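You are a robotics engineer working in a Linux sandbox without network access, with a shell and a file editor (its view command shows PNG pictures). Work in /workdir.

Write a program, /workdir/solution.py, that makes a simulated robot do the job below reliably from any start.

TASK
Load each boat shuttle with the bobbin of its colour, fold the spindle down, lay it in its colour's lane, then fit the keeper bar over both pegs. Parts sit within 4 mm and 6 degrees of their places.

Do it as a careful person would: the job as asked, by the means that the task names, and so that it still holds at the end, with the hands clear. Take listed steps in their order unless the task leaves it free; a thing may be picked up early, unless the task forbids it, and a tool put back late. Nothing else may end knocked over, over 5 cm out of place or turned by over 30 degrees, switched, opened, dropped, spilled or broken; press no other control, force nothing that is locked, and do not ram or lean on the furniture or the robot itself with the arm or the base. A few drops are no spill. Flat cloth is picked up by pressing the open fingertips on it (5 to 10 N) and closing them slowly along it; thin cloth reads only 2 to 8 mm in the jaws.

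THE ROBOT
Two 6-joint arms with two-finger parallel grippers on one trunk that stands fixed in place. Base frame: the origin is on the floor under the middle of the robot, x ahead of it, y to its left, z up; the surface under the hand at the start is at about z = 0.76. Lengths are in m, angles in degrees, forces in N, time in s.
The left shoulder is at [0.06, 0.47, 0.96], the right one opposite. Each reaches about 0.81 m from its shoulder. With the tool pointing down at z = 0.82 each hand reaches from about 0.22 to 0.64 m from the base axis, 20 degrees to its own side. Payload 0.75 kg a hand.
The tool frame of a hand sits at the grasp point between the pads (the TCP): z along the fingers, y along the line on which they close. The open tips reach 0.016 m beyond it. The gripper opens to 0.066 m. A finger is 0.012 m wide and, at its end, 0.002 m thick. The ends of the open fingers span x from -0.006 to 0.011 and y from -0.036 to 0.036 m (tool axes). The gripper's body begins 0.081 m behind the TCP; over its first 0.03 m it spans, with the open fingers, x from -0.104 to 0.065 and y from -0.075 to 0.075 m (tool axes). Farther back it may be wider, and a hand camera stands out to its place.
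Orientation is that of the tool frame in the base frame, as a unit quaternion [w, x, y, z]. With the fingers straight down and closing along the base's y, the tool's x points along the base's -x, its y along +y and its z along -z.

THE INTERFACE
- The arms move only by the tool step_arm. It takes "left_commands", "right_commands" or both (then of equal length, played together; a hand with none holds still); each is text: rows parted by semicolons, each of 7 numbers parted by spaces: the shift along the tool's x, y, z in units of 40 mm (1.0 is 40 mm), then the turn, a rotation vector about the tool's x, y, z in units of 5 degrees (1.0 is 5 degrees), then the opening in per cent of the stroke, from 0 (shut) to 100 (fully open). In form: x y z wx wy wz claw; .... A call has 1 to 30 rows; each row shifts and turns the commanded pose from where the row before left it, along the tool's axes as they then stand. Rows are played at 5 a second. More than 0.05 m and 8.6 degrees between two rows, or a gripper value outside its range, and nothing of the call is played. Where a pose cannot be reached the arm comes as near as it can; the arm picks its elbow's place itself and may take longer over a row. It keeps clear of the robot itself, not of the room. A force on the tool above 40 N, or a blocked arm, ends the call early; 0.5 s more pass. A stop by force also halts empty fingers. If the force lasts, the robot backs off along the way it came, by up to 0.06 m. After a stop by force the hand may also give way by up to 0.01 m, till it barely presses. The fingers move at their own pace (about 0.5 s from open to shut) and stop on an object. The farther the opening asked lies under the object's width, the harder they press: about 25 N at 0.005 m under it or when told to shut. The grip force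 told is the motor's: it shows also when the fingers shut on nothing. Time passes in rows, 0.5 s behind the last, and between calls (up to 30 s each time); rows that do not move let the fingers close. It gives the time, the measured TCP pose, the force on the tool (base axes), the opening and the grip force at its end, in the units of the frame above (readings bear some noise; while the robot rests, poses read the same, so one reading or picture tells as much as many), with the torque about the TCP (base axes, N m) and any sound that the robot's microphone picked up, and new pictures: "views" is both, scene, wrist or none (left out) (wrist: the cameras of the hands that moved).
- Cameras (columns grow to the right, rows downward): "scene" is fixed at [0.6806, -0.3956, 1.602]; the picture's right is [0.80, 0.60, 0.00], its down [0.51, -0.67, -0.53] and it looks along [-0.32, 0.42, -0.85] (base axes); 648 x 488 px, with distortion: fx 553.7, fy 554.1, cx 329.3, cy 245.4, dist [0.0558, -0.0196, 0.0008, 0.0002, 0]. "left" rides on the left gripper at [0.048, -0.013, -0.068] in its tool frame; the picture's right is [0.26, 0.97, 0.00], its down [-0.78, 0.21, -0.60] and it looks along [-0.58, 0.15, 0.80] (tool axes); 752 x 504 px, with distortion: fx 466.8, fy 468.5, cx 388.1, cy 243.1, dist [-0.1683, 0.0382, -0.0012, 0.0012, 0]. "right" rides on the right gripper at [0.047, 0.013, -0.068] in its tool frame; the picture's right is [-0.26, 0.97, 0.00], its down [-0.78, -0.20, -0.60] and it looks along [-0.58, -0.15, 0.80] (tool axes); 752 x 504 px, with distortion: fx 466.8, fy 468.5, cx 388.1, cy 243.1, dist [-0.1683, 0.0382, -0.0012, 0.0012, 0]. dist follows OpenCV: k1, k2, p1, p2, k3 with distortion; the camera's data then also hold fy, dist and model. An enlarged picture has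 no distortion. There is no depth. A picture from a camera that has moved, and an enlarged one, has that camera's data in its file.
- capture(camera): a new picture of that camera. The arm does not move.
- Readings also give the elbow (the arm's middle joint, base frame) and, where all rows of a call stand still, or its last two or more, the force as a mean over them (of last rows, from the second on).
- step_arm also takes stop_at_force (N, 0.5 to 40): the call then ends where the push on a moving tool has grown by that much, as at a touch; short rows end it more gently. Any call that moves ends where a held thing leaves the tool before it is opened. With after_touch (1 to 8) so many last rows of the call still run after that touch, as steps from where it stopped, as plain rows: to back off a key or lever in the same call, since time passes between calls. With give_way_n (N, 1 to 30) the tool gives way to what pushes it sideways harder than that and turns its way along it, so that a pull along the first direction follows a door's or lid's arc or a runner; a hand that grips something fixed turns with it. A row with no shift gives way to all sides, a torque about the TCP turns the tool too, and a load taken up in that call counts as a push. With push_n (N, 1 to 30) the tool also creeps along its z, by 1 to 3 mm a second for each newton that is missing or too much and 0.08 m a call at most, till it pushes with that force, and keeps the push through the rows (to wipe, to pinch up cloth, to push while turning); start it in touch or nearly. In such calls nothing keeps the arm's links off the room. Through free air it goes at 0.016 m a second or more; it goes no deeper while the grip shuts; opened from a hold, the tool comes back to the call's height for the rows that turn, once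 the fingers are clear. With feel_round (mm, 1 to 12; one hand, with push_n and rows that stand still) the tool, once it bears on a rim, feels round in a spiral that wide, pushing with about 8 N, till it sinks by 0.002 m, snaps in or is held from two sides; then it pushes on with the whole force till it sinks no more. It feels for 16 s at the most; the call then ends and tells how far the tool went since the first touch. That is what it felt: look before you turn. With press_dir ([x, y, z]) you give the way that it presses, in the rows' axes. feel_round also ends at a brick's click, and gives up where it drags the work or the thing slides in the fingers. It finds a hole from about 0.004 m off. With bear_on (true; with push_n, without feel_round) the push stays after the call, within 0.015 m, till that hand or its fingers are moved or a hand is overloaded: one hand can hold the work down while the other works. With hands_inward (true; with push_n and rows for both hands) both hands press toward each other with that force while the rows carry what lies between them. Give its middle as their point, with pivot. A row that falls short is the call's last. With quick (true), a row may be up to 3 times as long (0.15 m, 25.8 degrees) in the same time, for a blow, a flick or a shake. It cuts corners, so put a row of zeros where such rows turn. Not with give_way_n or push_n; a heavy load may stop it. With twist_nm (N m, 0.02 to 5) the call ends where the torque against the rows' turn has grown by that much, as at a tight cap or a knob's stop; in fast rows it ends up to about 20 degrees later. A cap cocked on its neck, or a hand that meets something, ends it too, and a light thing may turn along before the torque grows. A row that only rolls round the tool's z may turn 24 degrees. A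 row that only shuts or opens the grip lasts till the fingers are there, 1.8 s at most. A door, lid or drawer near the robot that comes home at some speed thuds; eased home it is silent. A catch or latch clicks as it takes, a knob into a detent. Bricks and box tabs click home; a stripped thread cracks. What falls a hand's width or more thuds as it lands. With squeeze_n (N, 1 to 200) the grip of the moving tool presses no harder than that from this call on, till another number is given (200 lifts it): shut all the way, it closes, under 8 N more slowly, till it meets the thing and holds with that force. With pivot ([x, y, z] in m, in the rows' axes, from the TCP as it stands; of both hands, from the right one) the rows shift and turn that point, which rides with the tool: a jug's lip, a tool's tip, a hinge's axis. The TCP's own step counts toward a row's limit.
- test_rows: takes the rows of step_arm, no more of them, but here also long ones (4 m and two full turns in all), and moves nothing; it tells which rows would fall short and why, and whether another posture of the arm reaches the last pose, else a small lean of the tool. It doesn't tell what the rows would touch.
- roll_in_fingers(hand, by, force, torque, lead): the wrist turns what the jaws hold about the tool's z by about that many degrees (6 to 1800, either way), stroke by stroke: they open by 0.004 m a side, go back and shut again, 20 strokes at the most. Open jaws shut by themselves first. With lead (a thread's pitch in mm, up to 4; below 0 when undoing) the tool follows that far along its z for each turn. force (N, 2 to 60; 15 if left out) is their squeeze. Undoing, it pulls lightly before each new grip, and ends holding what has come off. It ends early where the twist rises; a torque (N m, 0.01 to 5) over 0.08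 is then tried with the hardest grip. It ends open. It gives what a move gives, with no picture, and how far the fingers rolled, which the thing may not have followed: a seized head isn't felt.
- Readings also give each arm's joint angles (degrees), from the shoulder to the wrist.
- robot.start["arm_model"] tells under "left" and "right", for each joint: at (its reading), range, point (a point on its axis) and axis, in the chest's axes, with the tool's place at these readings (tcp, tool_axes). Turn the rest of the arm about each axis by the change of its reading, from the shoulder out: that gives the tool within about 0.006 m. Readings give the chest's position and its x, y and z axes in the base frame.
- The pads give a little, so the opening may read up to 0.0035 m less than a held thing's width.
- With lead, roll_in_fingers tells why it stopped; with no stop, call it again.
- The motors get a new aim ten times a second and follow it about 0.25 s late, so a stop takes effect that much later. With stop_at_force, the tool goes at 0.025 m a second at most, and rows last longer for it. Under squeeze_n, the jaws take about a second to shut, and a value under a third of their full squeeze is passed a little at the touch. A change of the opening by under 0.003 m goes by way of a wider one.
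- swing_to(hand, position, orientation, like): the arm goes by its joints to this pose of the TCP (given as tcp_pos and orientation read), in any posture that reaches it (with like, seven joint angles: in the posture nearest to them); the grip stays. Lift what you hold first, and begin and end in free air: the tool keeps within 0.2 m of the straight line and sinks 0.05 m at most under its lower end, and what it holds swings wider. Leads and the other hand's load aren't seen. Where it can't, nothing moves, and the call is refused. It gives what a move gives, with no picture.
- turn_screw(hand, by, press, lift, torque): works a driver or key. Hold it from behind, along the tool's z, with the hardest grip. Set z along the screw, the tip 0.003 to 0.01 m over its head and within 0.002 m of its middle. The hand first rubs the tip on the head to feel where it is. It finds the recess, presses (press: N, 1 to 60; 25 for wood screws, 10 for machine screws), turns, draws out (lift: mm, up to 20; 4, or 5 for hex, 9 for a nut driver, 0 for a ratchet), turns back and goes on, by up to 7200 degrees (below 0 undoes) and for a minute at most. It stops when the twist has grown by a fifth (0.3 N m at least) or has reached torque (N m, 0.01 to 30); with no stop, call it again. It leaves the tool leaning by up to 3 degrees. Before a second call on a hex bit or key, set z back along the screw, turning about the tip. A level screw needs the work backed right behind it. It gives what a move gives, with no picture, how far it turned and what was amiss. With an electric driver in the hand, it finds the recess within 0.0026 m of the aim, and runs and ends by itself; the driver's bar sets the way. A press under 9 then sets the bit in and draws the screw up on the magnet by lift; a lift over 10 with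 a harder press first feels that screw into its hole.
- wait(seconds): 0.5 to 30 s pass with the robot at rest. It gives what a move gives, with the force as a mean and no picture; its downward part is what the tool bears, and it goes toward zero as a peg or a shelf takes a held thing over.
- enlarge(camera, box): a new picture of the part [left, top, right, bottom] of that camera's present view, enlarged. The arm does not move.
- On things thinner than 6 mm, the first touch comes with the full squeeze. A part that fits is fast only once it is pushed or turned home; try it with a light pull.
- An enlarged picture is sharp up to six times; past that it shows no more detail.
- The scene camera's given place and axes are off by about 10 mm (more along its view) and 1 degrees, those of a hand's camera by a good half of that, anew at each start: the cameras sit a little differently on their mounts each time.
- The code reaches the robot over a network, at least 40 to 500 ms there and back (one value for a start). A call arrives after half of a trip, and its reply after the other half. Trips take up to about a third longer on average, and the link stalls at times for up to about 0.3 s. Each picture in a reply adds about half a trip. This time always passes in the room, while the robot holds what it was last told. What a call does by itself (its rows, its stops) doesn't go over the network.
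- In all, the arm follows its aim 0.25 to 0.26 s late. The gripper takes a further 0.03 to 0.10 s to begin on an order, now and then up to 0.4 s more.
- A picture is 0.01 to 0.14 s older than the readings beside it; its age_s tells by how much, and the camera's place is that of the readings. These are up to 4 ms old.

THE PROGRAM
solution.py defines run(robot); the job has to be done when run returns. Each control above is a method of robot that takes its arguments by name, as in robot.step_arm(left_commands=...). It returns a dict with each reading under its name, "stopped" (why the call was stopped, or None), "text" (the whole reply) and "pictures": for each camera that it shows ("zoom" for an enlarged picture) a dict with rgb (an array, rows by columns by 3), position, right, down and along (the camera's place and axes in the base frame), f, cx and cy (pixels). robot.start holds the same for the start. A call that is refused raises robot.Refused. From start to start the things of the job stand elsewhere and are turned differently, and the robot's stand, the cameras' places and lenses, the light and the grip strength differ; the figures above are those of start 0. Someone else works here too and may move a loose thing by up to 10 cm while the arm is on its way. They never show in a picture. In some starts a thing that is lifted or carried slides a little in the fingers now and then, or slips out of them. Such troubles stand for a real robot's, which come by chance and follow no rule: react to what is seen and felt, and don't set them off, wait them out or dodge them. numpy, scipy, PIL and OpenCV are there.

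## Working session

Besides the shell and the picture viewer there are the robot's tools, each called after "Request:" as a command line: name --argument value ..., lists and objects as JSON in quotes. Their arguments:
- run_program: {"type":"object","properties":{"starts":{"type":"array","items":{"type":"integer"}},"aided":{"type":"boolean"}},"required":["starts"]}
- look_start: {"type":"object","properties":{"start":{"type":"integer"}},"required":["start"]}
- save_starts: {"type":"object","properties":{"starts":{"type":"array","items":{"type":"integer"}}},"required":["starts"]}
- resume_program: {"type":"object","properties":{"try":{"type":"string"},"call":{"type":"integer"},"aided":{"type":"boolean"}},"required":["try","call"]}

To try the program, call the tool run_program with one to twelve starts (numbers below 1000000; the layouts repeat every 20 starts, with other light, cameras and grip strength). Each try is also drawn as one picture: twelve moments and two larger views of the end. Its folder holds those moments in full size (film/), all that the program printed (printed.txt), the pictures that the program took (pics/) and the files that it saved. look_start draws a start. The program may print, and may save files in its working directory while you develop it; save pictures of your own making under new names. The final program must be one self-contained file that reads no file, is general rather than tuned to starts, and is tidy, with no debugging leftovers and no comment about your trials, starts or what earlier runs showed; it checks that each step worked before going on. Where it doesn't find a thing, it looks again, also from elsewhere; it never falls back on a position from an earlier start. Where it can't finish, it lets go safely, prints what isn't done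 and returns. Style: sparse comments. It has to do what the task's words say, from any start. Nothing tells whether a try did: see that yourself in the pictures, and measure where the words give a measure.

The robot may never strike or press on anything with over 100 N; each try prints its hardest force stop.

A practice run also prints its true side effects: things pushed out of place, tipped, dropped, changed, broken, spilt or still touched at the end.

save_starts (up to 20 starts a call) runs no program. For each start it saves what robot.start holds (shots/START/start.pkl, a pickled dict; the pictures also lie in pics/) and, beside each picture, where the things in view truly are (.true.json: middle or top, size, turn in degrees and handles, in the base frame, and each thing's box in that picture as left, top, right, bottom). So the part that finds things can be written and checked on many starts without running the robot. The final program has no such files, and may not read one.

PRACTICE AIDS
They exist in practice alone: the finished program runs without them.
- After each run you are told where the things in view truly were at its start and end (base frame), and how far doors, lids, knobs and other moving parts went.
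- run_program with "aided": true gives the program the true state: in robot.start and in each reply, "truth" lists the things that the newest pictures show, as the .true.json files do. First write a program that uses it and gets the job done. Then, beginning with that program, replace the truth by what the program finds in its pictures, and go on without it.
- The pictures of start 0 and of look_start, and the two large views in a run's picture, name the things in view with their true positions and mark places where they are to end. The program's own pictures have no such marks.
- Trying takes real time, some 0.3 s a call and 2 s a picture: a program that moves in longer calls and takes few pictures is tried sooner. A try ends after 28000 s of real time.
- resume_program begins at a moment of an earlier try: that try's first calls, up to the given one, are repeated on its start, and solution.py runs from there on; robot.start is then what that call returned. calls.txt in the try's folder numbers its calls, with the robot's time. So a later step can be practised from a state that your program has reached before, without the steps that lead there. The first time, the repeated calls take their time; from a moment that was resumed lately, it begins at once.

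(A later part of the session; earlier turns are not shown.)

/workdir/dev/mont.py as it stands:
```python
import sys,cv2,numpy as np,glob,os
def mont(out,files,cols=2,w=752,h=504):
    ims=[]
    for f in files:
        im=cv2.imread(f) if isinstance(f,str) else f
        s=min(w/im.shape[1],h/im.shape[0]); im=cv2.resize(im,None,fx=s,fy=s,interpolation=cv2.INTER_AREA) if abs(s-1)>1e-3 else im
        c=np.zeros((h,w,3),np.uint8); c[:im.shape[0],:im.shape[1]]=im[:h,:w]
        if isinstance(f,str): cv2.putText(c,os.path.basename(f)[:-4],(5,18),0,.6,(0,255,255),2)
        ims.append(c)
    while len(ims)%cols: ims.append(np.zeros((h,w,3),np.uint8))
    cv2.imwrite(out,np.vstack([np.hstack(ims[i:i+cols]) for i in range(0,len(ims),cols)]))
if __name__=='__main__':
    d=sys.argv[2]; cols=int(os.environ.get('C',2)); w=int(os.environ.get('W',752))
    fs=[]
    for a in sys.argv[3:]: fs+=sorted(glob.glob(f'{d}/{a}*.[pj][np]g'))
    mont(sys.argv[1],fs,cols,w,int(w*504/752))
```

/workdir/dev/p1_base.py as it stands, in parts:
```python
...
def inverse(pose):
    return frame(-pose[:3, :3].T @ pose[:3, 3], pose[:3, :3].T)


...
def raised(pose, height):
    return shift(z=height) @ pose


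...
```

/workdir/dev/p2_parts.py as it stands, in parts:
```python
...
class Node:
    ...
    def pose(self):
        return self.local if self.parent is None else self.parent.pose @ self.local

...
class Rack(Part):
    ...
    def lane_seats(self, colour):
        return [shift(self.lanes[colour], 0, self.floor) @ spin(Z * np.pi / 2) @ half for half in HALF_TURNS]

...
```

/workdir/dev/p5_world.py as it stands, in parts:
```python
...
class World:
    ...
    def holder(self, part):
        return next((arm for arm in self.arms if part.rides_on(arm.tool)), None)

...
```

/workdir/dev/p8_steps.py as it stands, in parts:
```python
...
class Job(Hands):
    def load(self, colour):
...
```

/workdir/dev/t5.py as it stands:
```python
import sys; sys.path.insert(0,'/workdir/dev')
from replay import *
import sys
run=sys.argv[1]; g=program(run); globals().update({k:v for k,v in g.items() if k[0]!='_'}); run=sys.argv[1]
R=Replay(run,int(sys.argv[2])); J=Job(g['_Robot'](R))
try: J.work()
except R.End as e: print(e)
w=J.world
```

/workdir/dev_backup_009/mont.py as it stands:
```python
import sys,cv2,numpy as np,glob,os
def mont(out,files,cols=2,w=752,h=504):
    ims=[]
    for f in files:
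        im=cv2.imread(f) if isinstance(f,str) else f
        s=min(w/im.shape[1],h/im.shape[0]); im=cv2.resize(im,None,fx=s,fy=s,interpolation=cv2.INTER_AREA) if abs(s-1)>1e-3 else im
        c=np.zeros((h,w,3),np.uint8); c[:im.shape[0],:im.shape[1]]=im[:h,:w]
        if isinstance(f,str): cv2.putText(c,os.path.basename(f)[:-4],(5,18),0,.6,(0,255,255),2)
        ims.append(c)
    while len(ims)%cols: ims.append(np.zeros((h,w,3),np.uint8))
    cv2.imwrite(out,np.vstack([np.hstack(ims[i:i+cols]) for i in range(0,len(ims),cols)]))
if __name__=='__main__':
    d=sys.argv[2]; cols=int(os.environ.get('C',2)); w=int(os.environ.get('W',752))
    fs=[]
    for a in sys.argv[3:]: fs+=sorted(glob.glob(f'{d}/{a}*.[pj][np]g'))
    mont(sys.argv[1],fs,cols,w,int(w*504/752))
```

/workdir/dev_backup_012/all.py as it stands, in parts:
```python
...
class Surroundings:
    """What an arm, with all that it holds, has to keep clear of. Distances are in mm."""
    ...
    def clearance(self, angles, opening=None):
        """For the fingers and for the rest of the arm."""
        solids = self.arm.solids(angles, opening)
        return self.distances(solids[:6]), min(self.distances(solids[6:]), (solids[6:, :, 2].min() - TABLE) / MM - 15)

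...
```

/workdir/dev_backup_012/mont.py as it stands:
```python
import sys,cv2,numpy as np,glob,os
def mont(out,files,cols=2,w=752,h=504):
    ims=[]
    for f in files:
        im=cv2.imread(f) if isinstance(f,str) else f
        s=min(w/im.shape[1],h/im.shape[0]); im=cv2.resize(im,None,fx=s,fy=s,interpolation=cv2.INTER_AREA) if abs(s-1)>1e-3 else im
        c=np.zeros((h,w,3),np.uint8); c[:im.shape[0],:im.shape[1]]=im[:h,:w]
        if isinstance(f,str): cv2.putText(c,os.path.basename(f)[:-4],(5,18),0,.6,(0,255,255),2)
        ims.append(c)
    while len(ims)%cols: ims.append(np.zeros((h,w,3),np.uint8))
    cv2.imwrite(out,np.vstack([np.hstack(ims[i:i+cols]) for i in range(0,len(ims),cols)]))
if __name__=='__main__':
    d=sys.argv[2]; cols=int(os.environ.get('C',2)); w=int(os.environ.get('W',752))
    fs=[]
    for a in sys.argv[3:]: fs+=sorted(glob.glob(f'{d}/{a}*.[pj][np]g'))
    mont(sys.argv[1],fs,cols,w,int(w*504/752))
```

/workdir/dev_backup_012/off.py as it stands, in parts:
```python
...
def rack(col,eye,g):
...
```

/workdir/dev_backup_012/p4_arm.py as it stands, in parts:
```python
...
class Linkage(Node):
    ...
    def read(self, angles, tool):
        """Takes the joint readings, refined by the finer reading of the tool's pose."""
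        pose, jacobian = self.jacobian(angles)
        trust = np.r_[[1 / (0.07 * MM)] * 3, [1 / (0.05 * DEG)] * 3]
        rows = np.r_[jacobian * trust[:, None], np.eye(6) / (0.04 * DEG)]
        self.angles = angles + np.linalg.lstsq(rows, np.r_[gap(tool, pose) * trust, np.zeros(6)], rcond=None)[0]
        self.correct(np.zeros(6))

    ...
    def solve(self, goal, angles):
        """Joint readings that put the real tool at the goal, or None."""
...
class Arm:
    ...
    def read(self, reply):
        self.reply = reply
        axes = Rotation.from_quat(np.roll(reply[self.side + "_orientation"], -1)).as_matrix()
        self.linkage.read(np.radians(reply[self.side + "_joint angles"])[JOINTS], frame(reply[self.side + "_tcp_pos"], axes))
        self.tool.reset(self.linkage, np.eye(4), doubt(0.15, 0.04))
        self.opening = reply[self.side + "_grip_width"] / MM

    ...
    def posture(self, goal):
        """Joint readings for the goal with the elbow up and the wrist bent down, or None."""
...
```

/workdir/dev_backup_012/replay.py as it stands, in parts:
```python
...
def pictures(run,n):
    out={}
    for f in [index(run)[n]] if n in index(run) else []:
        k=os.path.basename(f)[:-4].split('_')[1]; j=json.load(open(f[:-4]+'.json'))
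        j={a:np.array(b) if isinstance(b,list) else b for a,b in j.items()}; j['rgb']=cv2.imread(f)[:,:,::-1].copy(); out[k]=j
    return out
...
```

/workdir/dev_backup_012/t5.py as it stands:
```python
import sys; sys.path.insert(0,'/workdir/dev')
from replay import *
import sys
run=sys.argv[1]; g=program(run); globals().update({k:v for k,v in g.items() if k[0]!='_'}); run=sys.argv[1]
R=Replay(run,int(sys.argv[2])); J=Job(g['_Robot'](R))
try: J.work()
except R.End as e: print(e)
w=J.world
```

View /workdir/v/a.png

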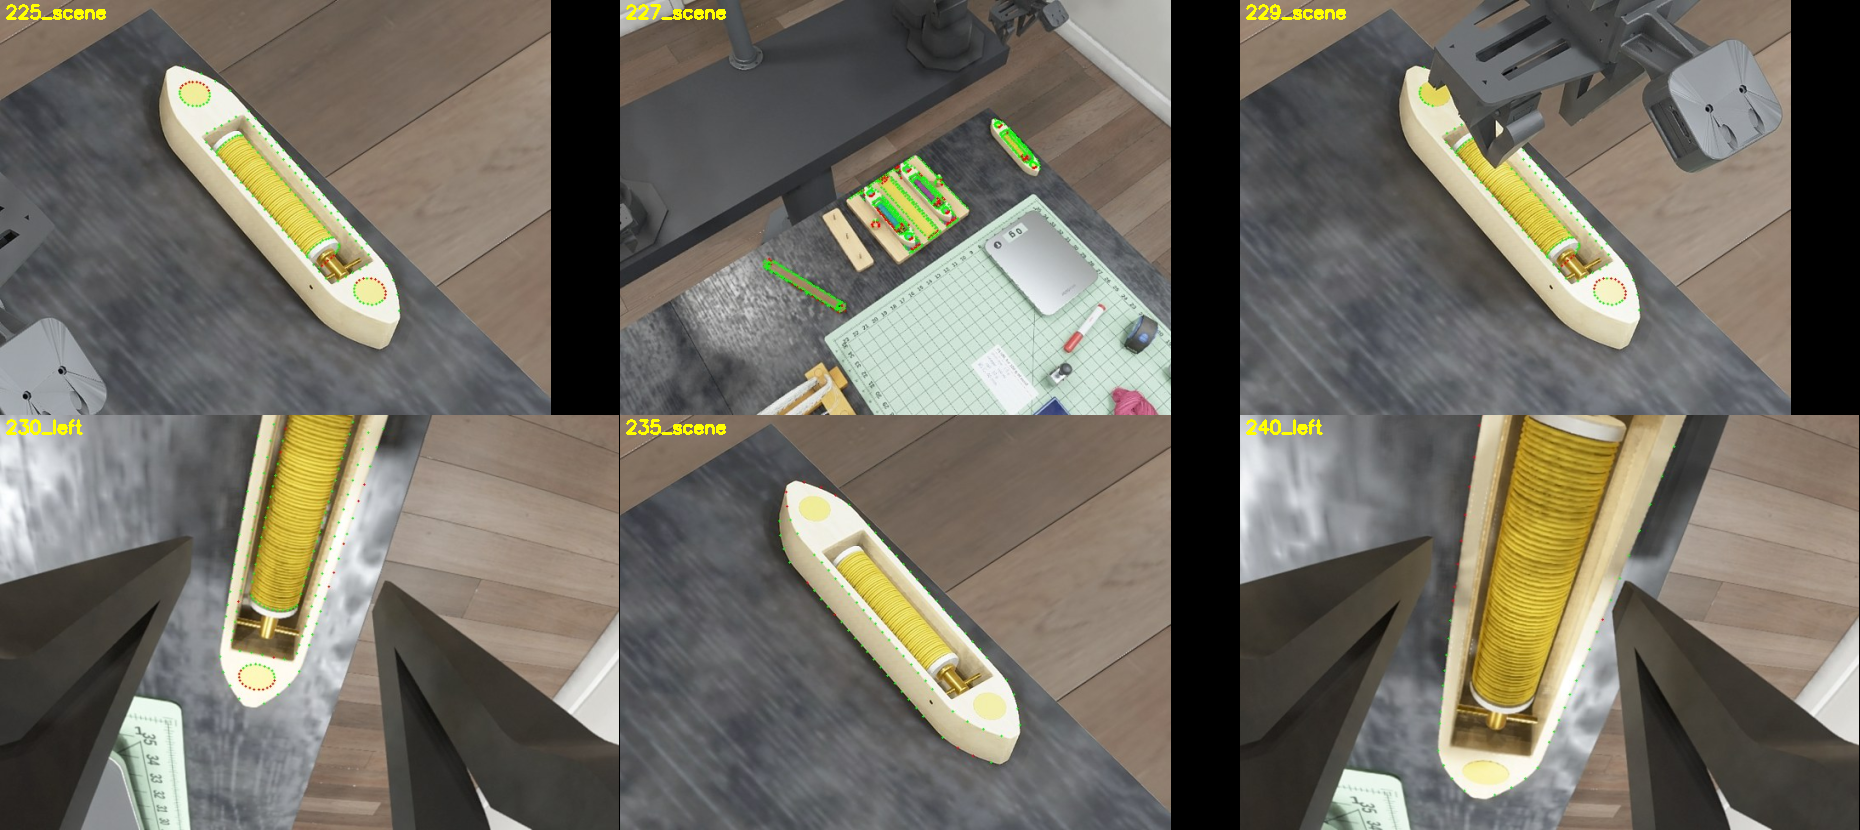

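```bash
cd /workdir && python3 - <<'E'
import sys; sys.path.insert(0,'dev')
from replay import *
for n,pts in((235,[(195,94),(370,291),(205,120),(345,330)]),(230,[(256,262),(256,283)]),(240,[(246,358),(246,338)])):
    (k,p),=pictures('013_start4',n).items(); h=cv2.cvtColor(cv2.GaussianBlur(p['rgb'].astype('f4')/255,(0,0),2),cv2.COLOR_RGB2HSV); s=p['rgb'].shape[0]/415
    print(n,[np.round(h[int(y*s),int(x*s)],2).tolist() for x,y in pts])
E
n=$(grep -m1 SETBACK runs/013_start32/log.txt | awk '{print $1}'); awk -v n=$n '$1>=n-22 && $1<=n+48' runs/013_start32/log.txt | cut -c1-200
```

```text
235 [[57.4900016784668, 0.4300000071525574, 0.9300000071525574], [57.09000015258789, 0.3400000035762787, 0.9399999976158142], [55.66999816894531, 0.05999999865889549, 0.9300000071525574], [43.279998779296875, 0.2800000011920929, 0.699999988079071]]
230 [[54.689998626708984, 0.3100000023841858, 0.9900000095367432], [46.189998626708984, 0.07000000029802322, 1.0]]
240 [[55.290000915527344, 0.3499999940395355, 0.9800000190734863], [42.20000076293945, 0.25, 0.8100000023841858]]
 49   126   pic scene yebo[72/73 x0 0.8mm 0.1d]
 50   127   pic left yebo[73/75 x6 2.5mm 0.1d] rej:ba[108/116!389]
 52   131   pic left yebo[70/71 x0 0.2mm 0.0d] rej:ba[60/63!218]
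 53   133   settle 1 [ 0.58  0.28 -1.42]
 54   134   grip (0,) -> 19.6 21.3 tilt 20 q [69. 39. 77. -2. 46. 14.]
 56   137   pic left yebo[60/64 x2 1.3mm 0.4d] rej:tebo[41/41!87]
 59   146   pic scene yesh[109/122 x3 0.3mm 0.2d] yebo[69/75 x3 0.7mm 0.3d]
 60   148   pic left yebo[53/61 x3 0.3mm 0.3d] hid:yesh
 62   150   pic scene yesh[99/122 x1 0.2mm 0.2d] yebo[64/67 x4 0.5mm 0.2d]
 63   151   pic left yebo[52/60 x2 0.2mm 0.2d] hid:yesh
 66   155   settle 3 [-0.16 -0.12 -0.24]
 67   156 depth 7 [[-1.22  0.65 -0.17]] [-6.6, 1.6, -0.7]
 68   158 depth 25 [[ 0.89 -0.09  1.65]] [2.3, 0.6, 3.1]
 69   159 depth 55 [[1.55 0.03 1.2 ]] [2.0, 0.8, 3.1]
 70   161 depth 84 [[ 1.81 -0.67  1.93]] [1.8, 0.1, 3.1]
 71   161   pic scene yebo[66/71 x3 1.0mm 0.1d] MISS:yesh
 71   161 SETBACK load the yellow bobbin missed its spindle
 71   161 recover
 74   170   pic scene ra[372/396 x3 0.5mm 0.1d] yesh[123/123 x21 0.7mm 0.7d] tesh[116/121 x8 0.7mm 0.1d] push[122/123 x9 0.7mm 0.1d] yebo[57/60 x29 2.9mm 0.4d] tebo[73/78 x13 0.7mm 0.9d] pubo[88/91 x1
 74   170 load yellow
 75   170   pic scene yesh[94/122 x0!83 1.0mm 0.7d]
 78   180   pic left yesh[125/125 x10 1.4mm 0.3d] yesp[46/48 x0 0.1mm 0.0d]
 78   180 gauged 0.03260582840614152
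 79   180   pic scene yesh[92/122 x1 0.1mm 0.2d]
 81   186   pic scene yesh[108/122 x1 0.1mm 0.2d] yebo[62/68 x1 1.1mm 0.0d]
 82   187   pic left yebo[54/65 x1 0.2mm 0.1d] hid:yesh
 84   189   pic scene yesh[105/123 x1 0.7mm 0.4d] yebo[66/68 x1 1.1mm 0.1d]
 85   191   pic left yebo[54/66 x1 0.2mm 0.1d] hid:yesh
 87   194   settle 2 [-0.62 -0.59 -0.7 ]
 88   195 depth 7 [[ 0.5  -0.52  0.98]] [-5.2, 1.5, -0.6]
 89   197 depth 25 [[1.2  0.03 0.22]] [1.4, -0.8, 3.1]
 90   198 depth 55 [[1.05 0.12 0.44]] [1.1, -1.8, 2.3]
 91   200 depth 84 [[ 1.32 -0.32  0.99]] [1.6, 0.4, 2.2]
 92   200 OVERTURNED yellow shuttle 2
 92   200   pic scene yesh[66/66 x12NEW 5.5mm 1.5d] yebo[62/66 x2 0.3mm 0.1d]
 92   200 SETBACK load the yellow bobbin missed its spindle
 92   200 recover
 95   212   pic scene ra[375/396 x4 0.5mm 0.1d] yesh[76/76 x11 0.9mm 0.2d] tesh[117/121 x9 0.8mm 0.1d] push[122/123 x10 0.7mm 0.1d] yebo[55/61 x5 1.0mm 0.4d] tebo[73/78 x9 0.5mm 0.8d] pubo[89/91 x6 0.
 95   212 load yellow
 96   212   pic scene yesh[73/76 x12 2.3mm 0.2d]
 98   219   pic left yesh[34/39 x3 1.1mm 0.4d] MISS:yesp
 99   219   pic scene yesh[73/76 x5 1.2mm 0.1d]
 99   219 set_down left yellow bobbin
101   229   pic scene yebo[35/35 x3 0.5mm 0.3d] pubo[79/79 x0!115 2.3mm 0.4d]
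102   231   pic left yebo[43/69 x22 1.1mm 0.8d]
105   237   grip (29,) -> 28.7 0.1 tilt 20 q [60. 39. 80. -3. 43. 15.]
106   238 SETBACK load the yellow bobbin cannot be brought to its place as it was held
106   238 recover
109   245   pic scene ra[362/396 x2 0.4mm 0.1d] yesh[76/76 x10 0.6mm 0.1d] tesh[117/121 x8 0.7mm 0.1d] push[120/123 x10 0.7mm 0.1d] tebo[54/57 x19 0.3mm 1.3d] pubo[89/91 x28 2.3mm 1.2d] ba[98/109 x1 0
109   245 load teal
110   245   pic scene tesh[118/122 x7 0.4mm 0.1d]
112   255   pic left tesh[124/124 x2 0.3mm 0.2d] tesp[44/48 x0 0.1mm 0.0d]
112   255 gauged 0.019790389485372577
113   255   pic scene tesh[118/122 x5 0.4mm 0.2d]
114   255   pic scene tebo[33/35 x0!178 2.5mm 0.5d]
114   255 pick left teal bobbin teal shuttle
117   268   pic scene tebo[58/58 x0 0.7mm 0.1d]
118   271   pic left tebo[73/74 x6 2.7mm 0.4d] rej:ba[55/56!91]
```

```bash
cd /workdir && cat > dev/t6.py <<'E'
import sys; sys.argv=['x','013_start37','209']
exec(open('/workdir/dev/t5.py').read())
p=w.shuttles['purple']; a=J.left; ar=Surroundings(w,a); print(w.holder(p), inverse(p.local))
for seat in w.rack.lane_seats('purple'):
    tool=w.rack.pose@seat@inverse(p.local); q=a.posture(tool)
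    print(tool[:3,3],q is not None and (np.degrees(q), ar.clearance(q,41), a.linkage.solve(raised(tool,50),q)))
E
(timeout 500 python3 dev/t6.py &) ; n=$(grep SETBACK runs/013_start28/log.txt | sed -n 2p | awk '{print $1}'); awk -v n=$n '$1>=n-18 && $1<=n+36' runs/013_start28/log.txt | cut -c1-200; sleep 110
```

```text
304   579   pic scene ba[87/94 x1!145 5.7mm 0.7d]
305   582   pic left ba[51/58 x3!38 7.4mm 0.6d]W
307   587   pic left ba[55/61 x3 1.5mm 0.3d]
307   587   settle 0 [-0.67  1.01 -1.41]
308   590   grip (0,) -> 19.0 23.3 tilt 1 q [ 47.  41.  75.  -1.  65. -44.]
310   592   pic left ba[19/22 x1 1.6mm 0.7d]
312   595   pic scene ra[138/180 x1!43 5.5mm 0.5d] ba[59/68 x3 1.7mm 0.3d]
313   597   pic left ba[17/19 x1 0.4mm 0.2d] hid:ra
315   600   pic scene ra[104/111 x4 0.4mm 0.1d] ba[61/69 x3 1.0mm 0.1d]
316   603   pic left ba[17/20 x0 0.2mm 0.1d] hid:ra
319   607   settle 3 [-0.24  0.48 -0.72  0.1   0.46 -1.06]
320   608 height 14 [ 0.34 -0.17  5.49  0.73 -0.18  4.05] [-8.0, 9.0, 6.5]
321   610 height 0.5 [ 1.27 -2.13  9.52  1.24 -2.11 12.04] [-0.7, 2.2, 15.2]
321   610 SETBACK fit_bar the bar does not slide over the pegs
321   610 recover
324   618   pic scene ra[146/158 x21 1.1mm 0.1d] yesh[126/126 x3 0.6mm 0.7d] tesh[126/126 x4 0.7mm 0.5d] push[126/126 x3 0.6mm 0.6d] yebo[38/44 x1 0.2mm 0.4d] tebo[41/46 x0 0.1mm 0.2d] pubo[36/44 x7 0
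324   618 fit_bar
325   618   pic scene ra[141/152 x1 0.3mm 0.1d]
327   627   pic scene ra[111/123 x2 0.4mm 0.1d] MISS:ba
328   629   pic left  hid:ra MISS:ba
330   632   pic scene ra[102/111 x1 0.3mm 0.1d] MISS:ba
331   634   pic left  hid:ra MISS:ba
336   640   settle 5 [ 0.08 -0.16 -0.19 -0.09 -0.15  0.25]
337   642 height 14 [ 0.39 -0.11  1.41  0.07 -0.09  0.37] [-6.3, 5.9, 0.9]
338   643 height 0.5 [ 2.04 -1.61  9.5   1.81 -1.59 10.89] [-0.1, 0.8, 15.3]
338   643 SETBACK fit_bar the bar does not slide over the pegs
338   643 recover
341   651   pic scene ra[144/158 x19 1.0mm 0.1d] yesh[126/126 x4 0.6mm 0.7d] tesh[126/126 x5 0.7mm 0.5d] push[126/126 x3 0.6mm 0.6d] yebo[37/44 x1 0.2mm 0.4d] tebo[41/46 x0 0.1mm 0.2d] pubo[36/44 x5 0
341   651 fit_bar
342   651   pic scene ra[142/152 x1 0.3mm 0.1d]
344   660   pic scene ra[113/127 x2 0.3mm 0.1d] ba[51/65 x3!326 6.9mm 1.5d]
345   662   pic left ba[16/18 x6 1.2mm 0.4d] hid:ra
347   665   pic scene ra[101/111 x1 0.3mm 0.1d] ba[54/65 x0 0.2mm 0.6d]
348   668   pic left ba[16/17 x1 0.2mm 0.2d] hid:ra
350   671   settle 2 [-0.74 -0.17  0.41 -0.88 -0.16 -0.59]
351   672 height 14 [-0.03 -1.02  5.38  0.29 -1.02  3.82] [-6.5, 5.9, 5.3]
352   674 height 0.5 [ 3.15 -4.01 15.21  3.47 -3.98 19.7 ] [-1.2, 0.0, 22.1]
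352   674 SETBACK fit_bar the bar does not slide over the pegs
352   674 recover
355   682   pic scene ra[143/158 x18 1.0mm 0.1d] yesh[126/126 x4 0.6mm 0.7d] tesh[126/126 x4 0.7mm 0.5d] push[126/126 x3 0.6mm 0.6d] yebo[38/44 x1 0.2mm 0.4d] tebo[41/46 x0 0.0mm 0.1d] pubo[36/44 x3 0
355   682 fit_bar
356   682   pic scene ra[142/152 x1 0.3mm 0.1d]
356   682 set_down left bar
356   682 SETBACK set_down there is no room to set the bar down
356   682 recover
357   682   pic scene ra[143/158 x17 0.9mm 0.1d] yesh[126/126 x4 0.6mm 0.7d] tesh[126/126 x4 0.7mm 0.5d] push[126/126 x3 0.6mm 0.5d] yebo[38/44 x1 0.2mm 0.4d] tebo[41/46 x0 0.1mm 0.2d] pubo[36/44 x3 0
357   682 fit_bar
Setback: the fingers did not get round the purple shuttle
diverged at 209
None [[-1.    0.07 -0.    0.47]
 [-0.07 -1.   -0.01  0.32]
 [-0.   -0.01  1.   -0.76]
 [ 0.    0.    0.    1.  ]]
[0.94 0.41 0.02] False
[-0.03 -0.17  0.01] False
```

```bash
cd /workdir && C=3 W=620 python3 dev/mont.py v/a.png runs/013_start28/ov 315 316 327 328 347 348; python3 - <<'E'
import pickle
rec=pickle.load(open('/workdir/runs/013_start28/rec.pkl','rb'))
for n in (304,310,315,319,320,321,324,330,336,337,338,347,350,351,352):
    print(n,[{k:v for k,v in t.items() if k in('centre','yaw','tilt','foot_top_z','size')} for t in rec[n][2].get('truth') or [] if 'keeper' in t['name']], rec[n][2].get('left_grip_width'))
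print([t for t in rec[315][2]['truth'] if 'keeper' in t['name'] or 'rack' in t['name']])
E
```

```text
304 [{'centre': [0.408, 0.1, 0.806], 'size': [0.22, 0.02, 0.014], 'yaw': 87.0, 'tilt': 0, 'foot_top_z': [0.799, 0.813]}] None
310 [{'centre': [0.407, 0.1, 0.838], 'size': [0.22, 0.02, 0.014], 'yaw': 87.0, 'tilt': 0, 'foot_top_z': [0.831, 0.845]}] 0.019
315 [{'centre': [0.409, 0.098, 0.832], 'size': [0.22, 0.02, 0.014], 'yaw': 87.0, 'tilt': 1, 'foot_top_z': [0.823, 0.84]}] None
319 [{'centre': [0.409, 0.1, 0.83], 'size': [0.22, 0.02, 0.014], 'yaw': 88.0, 'tilt': 1, 'foot_top_z': [0.822, 0.838]}] 0.019
320 [{'centre': [0.409, 0.099, 0.826], 'size': [0.22, 0.02, 0.014], 'yaw': 88.0, 'tilt': 1, 'foot_top_z': [0.818, 0.833]}] 0.019
321 [{'centre': [0.41, 0.099, 0.825], 'size': [0.22, 0.02, 0.014], 'yaw': 88.0, 'tilt': 5, 'foot_top_z': [0.817, 0.833]}] 0.0183
324 [{'centre': [0.282, 0.468, 1.041], 'size': [0.22, 0.02, 0.014], 'yaw': -178.0, 'tilt': 5, 'foot_top_z': [1.034, 1.049]}] None
330 [{'centre': [0.407, 0.101, 0.839], 'size': [0.22, 0.02, 0.014], 'yaw': 88.0, 'tilt': 6, 'foot_top_z': [0.83, 0.847]}] None
336 [{'centre': [0.409, 0.101, 0.838], 'size': [0.22, 0.02, 0.014], 'yaw': 88.0, 'tilt': 6, 'foot_top_z': [0.83, 0.847]}] 0.0183
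337 [{'centre': [0.409, 0.101, 0.829], 'size': [0.22, 0.02, 0.014], 'yaw': 88.0, 'tilt': 7, 'foot_top_z': [0.819, 0.839]}] 0.0183
338 [{'centre': [0.411, 0.1, 0.825], 'size': [0.22, 0.02, 0.014], 'yaw': 88.0, 'tilt': 6, 'foot_top_z': [0.817, 0.833]}] 0.0181
347 [{'centre': [0.407, 0.099, 0.834], 'size': [0.22, 0.02, 0.014], 'yaw': 88.0, 'tilt': 3, 'foot_top_z': [0.826, 0.842]}] None
350 [{'centre': [0.407, 0.099, 0.831], 'size': [0.22, 0.02, 0.014], 'yaw': 87.0, 'tilt': 3, 'foot_top_z': [0.823, 0.839]}] 0.0178
351 [{'centre': [0.408, 0.098, 0.826], 'size': [0.22, 0.02, 0.014], 'yaw': 87.0, 'tilt': 4, 'foot_top_z': [0.818, 0.834]}] 0.0178
352 [{'centre': [0.411, 0.095, 0.826], 'size': [0.22, 0.02, 0.014], 'yaw': 87.0, 'tilt': 2, 'foot_top_z': [0.818, 0.833]}] 0.0178
[{'name': 'shuttle rack', 'centre': [0.407, 0.101, 0.789], 'size': [0.22, 0.208, 0.059], 'yaw': -93.0, 'tilt': 0, 'foot_top_z': [0.76, 0.819]}, {'name': 'keeper bar', 'centre': [0.409, 0.098, 0.832], 'size': [0.22, 0.02, 0.014], 'yaw': 87.0, 'tilt': 1, 'foot_top_z': [0.823, 0.84]}]
```

View /workdir/v/a.png

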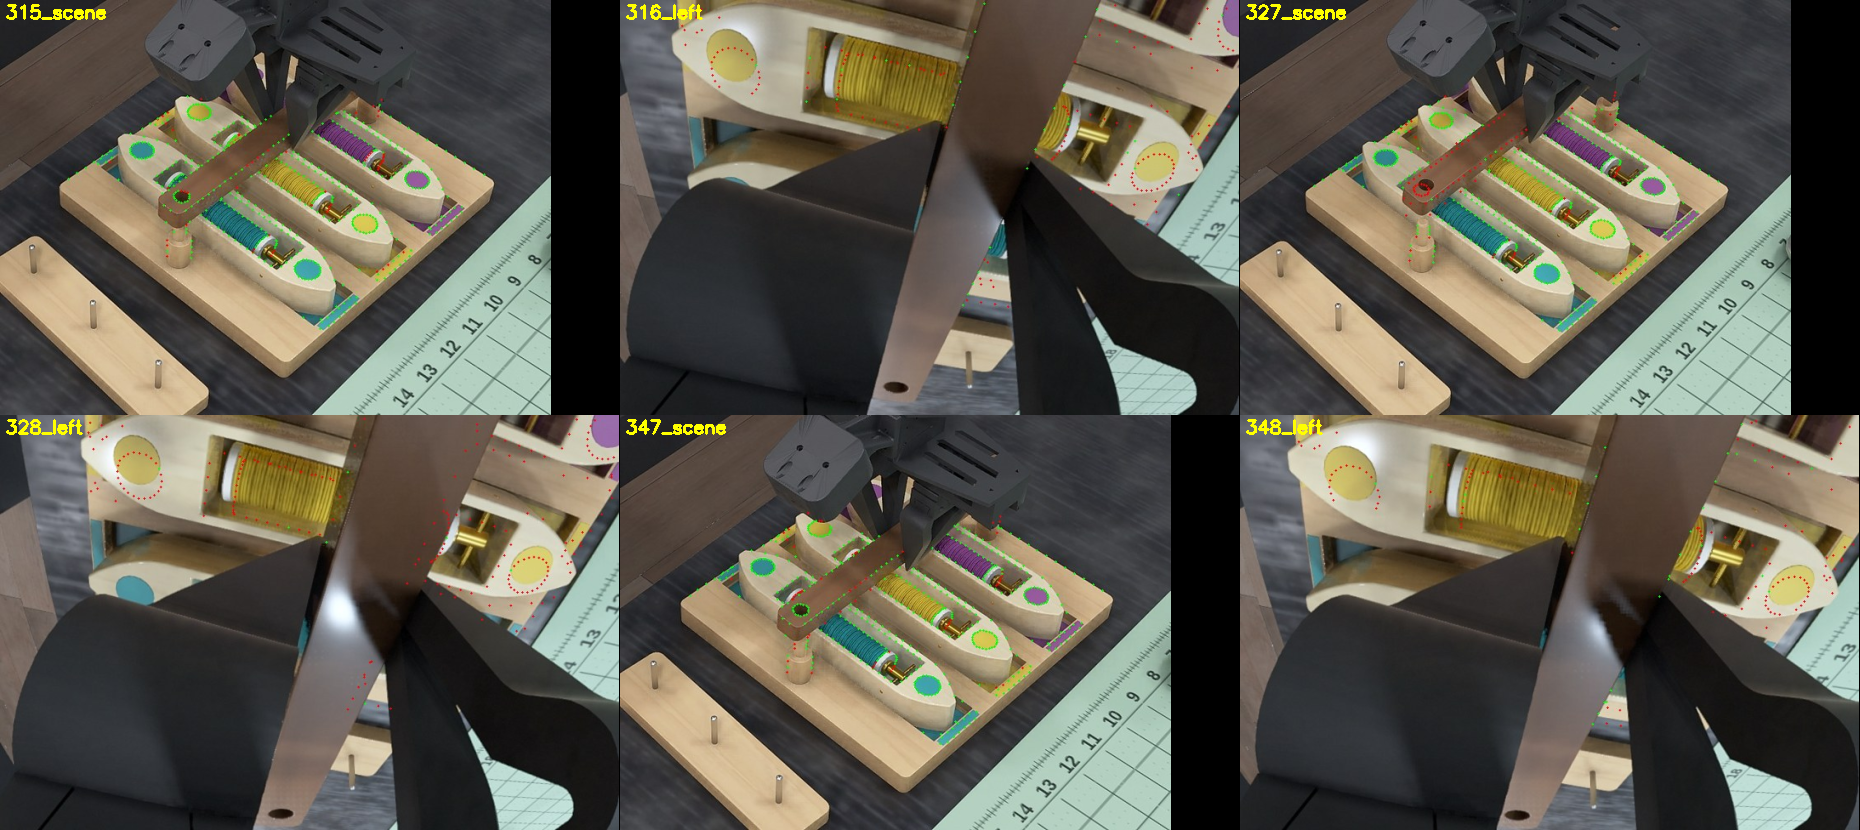

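```bash
cd /workdir && awk '$1>=200 && $1<=306' runs/013_start28/log.txt | grep -v 'stage\|settle' | cut -c1-190
```

```text
200   370   pic scene push[115/126 x30 2.3mm 0.2d]
200   370 pick left purple shuttle rack
202   380   pic scene push[103/119 x4 0.5mm 0.1d]
203   381   pic left  hid:push
205   385   pic left push[73/80 x5 0.9mm 0.4d]
209   390   grip (0,) -> 35.4 22.8 tilt 1 q [ 16.  30. 103.   1.  48.  11.]
211   393   pic left push[73/80 x4 0.6mm 1.3d]
213   398   pic scene ra[246/256 x2 0.5mm 0.1d] push[70/71 x6 0.3mm 0.8d]
214   400   pic left push[73/80 x2 0.3mm 0.4d] hid:ra
216   402   pic scene ra[217/226 x1 0.5mm 0.1d] push[49/50 x1 0.3mm 0.4d]
217   404   pic left push[73/80 x1 0.3mm 0.2d] hid:ra
225   413   pic scene ra[193/201 x1 0.5mm 0.1d] push[62/64 x4 0.6mm 0.3d]
225   413 held [ 1.32  1.05  0.05 -0.2  -0.03 -0.  ]
226   416   grip (45,) -> 45.1 0.1 tilt 0 q [40. 40. 81. -0. 61. 40.]
228   419   pic left ra[41/51 x5 0.5mm 0.3d] push[65/75 x2 0.9mm 1.2d]
229   419   pic scene ra[207/217 x1 0.5mm 0.1d] push[113/114 x2 0.4mm 0.6d]
229   419 laid [ 1.09  0.96 -0.16  0.59  0.1   0.24]
229   419 lay yellow
230   419   pic scene ra[207/216 x1 0.5mm 0.0d]
231   419   pic scene yesh[33/39 x1 0.2mm 0.3d]
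231   419 pick left yellow shuttle rack
233   427   pic scene yesh[112/126 x0 0.2mm 0.1d]
234   429   pic left yesh[76/89 x5 0.7mm 0.3d]
236   432   pic left yesh[92/95 x9 1.1mm 0.3d]
237   434   grip (0,) -> 35.3 23.2 tilt 0 q [  6.  21. 120.  -1.  41.   8.]
239   436   pic left yesh[91/94 x0 0.5mm 0.5d]
241   442   pic scene ra[163/171 x0 0.6mm 0.0d] yesh[65/70 x6 0.9mm 0.4d]
242   444   pic left yesh[85/94 x3 0.5mm 0.2d] hid:ra
244   447   pic scene ra[117/123 x1 0.6mm 0.0d] yesh[67/67 x2 0.4mm 0.2d]
245   449   pic left yesh[91/94 x2 0.4mm 0.2d] hid:ra
250   456   pic scene ra[97/103 x0 0.4mm 0.0d] yesh[63/65 x2 0.4mm 0.1d]
250   456 held [ 0.18  0.93  0.1  -0.23 -0.18  0.22]
251   458   grip (45,) -> 45.0 0.1 tilt 1 q [47. 43. 75. -0. 64. 46.]
253   461   pic left ra[56/64 x3 0.3mm 0.1d] yesh[83/90 x2 0.6mm 1.0d]
254   461   pic scene ra[111/121 x0 0.6mm 0.0d] yesh[113/114 x3 0.7mm 0.5d]
254   461 laid [ 0.23  1.17 -0.08  0.56  0.09  0.19]
254   461 fit_bar
255   461   pic scene ra[111/122 x0 0.5mm 0.0d]
256   461   pic scene ba[120/121 x6 0.4mm 0.1d]
256   461 pass_over bar
256   461 pick right bar rack
259   477   pic scene ba[117/119 x3NEW 6.1mm 0.8d]
260   481   pic right ba[55/55 x5 2.0mm 0.4d]
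262   492   pic scene ba[113/113 x0 0.3mm 0.1d]
263   493   pic right ba[77/77 x7 1.4mm 0.1d]
265   496   pic right ba[42/42 x0 0.2mm 0.2d]
267   499   grip (0,) -> 19.1 22.7 tilt 28 q [ 51.  23. 126. -51.  35. -60.]
269   501   pic right ba[33/33 x1 0.9mm 1.1d]
269   501 set_down right bar
271   508   pic scene ba[85/111 x8 1.2mm 1.1d]
272   510   pic right ba[32/34 x5 0.7mm 0.9d]
275   516   grip (29,) -> 29.2 0.1 tilt 28 q [  64.   47.   69.  -15.   38. -151.]
279   526   pic scene ba[121/135 x1 1.2mm 0.6d]
279   526 pick left bar rack
281   535   pic scene ba[124/135 x0 0.8mm 0.3d]
282   538   pic left ba[69/74 x28 4.1mm 0.4d]
284   542   pic left ba[73/77 x7 2.9mm 0.7d]
285   545   grip (0,) -> 19.0 23.4 tilt 1 q [ 52.  41.  76.  -0.  65. -84.]
287   547   pic left ba[17/17 x0 0.2mm 0.2d]
289   552   pic scene ra[116/129 x0 0.3mm 0.0d] ba[59/68 x1 1.4mm 0.7d]
290   554   pic left ra[24/31 x2 0.4mm 0.1d] ba[16/18 x1 0.2mm 0.4d]
292   557   pic scene ra[103/112 x0 0.3mm 0.0d] ba[58/67 x2 0.4mm 0.3d]
293   560   pic left ra[16/25 x2 0.5mm 0.2d] ba[16/18 x0 0.3mm 0.2d]
295   564 height 14 [ 0.92 -0.64  6.3   1.21 -0.64  3.68] [-9.2, 8.3, 5.7]
296   565 height 0.5 [-0.01 -0.32 -0.82 -0.66 -0.28 -0.07] [0.2, -1.1, 4.0]
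297   565   pic scene ra[93/101 x0 0.3mm 0.0d] ba[45/56 x3 0.3mm 0.5d]
298   569   grip (29,) -> 29.0 0.1 tilt 1 q [ 46.  41.  75.  -0.  65. -45.]
300   571   pic left ra[33/40 x1 0.2mm 0.2d] ba[51/60 x10 7.6mm 1.9d]
301   571   pic scene ra[115/122 x0 0.4mm 0.0d] ba[88/95 x0!32 2.7mm 0.4d]
301   571 bar [ 3.16 -1.8  -2.21 -0.4  -0.01 -0.22]
301   571 fit_bar
302   571   pic scene ra[116/123 x0 0.4mm 0.0d] ba[88/95 x0 1.6mm 0.2d]
302   571 pick left bar rack
304   579   pic scene ba[87/94 x1!145 5.7mm 0.7d]
305   582   pic left ba[51/58 x3!38 7.4mm 0.6d]W
```

```bash
cd /workdir && C=3 W=620 python3 dev/mont.py v/a.png runs/013_start28/ov 284 293 297 300 301 304
```

```text
(no output)
```

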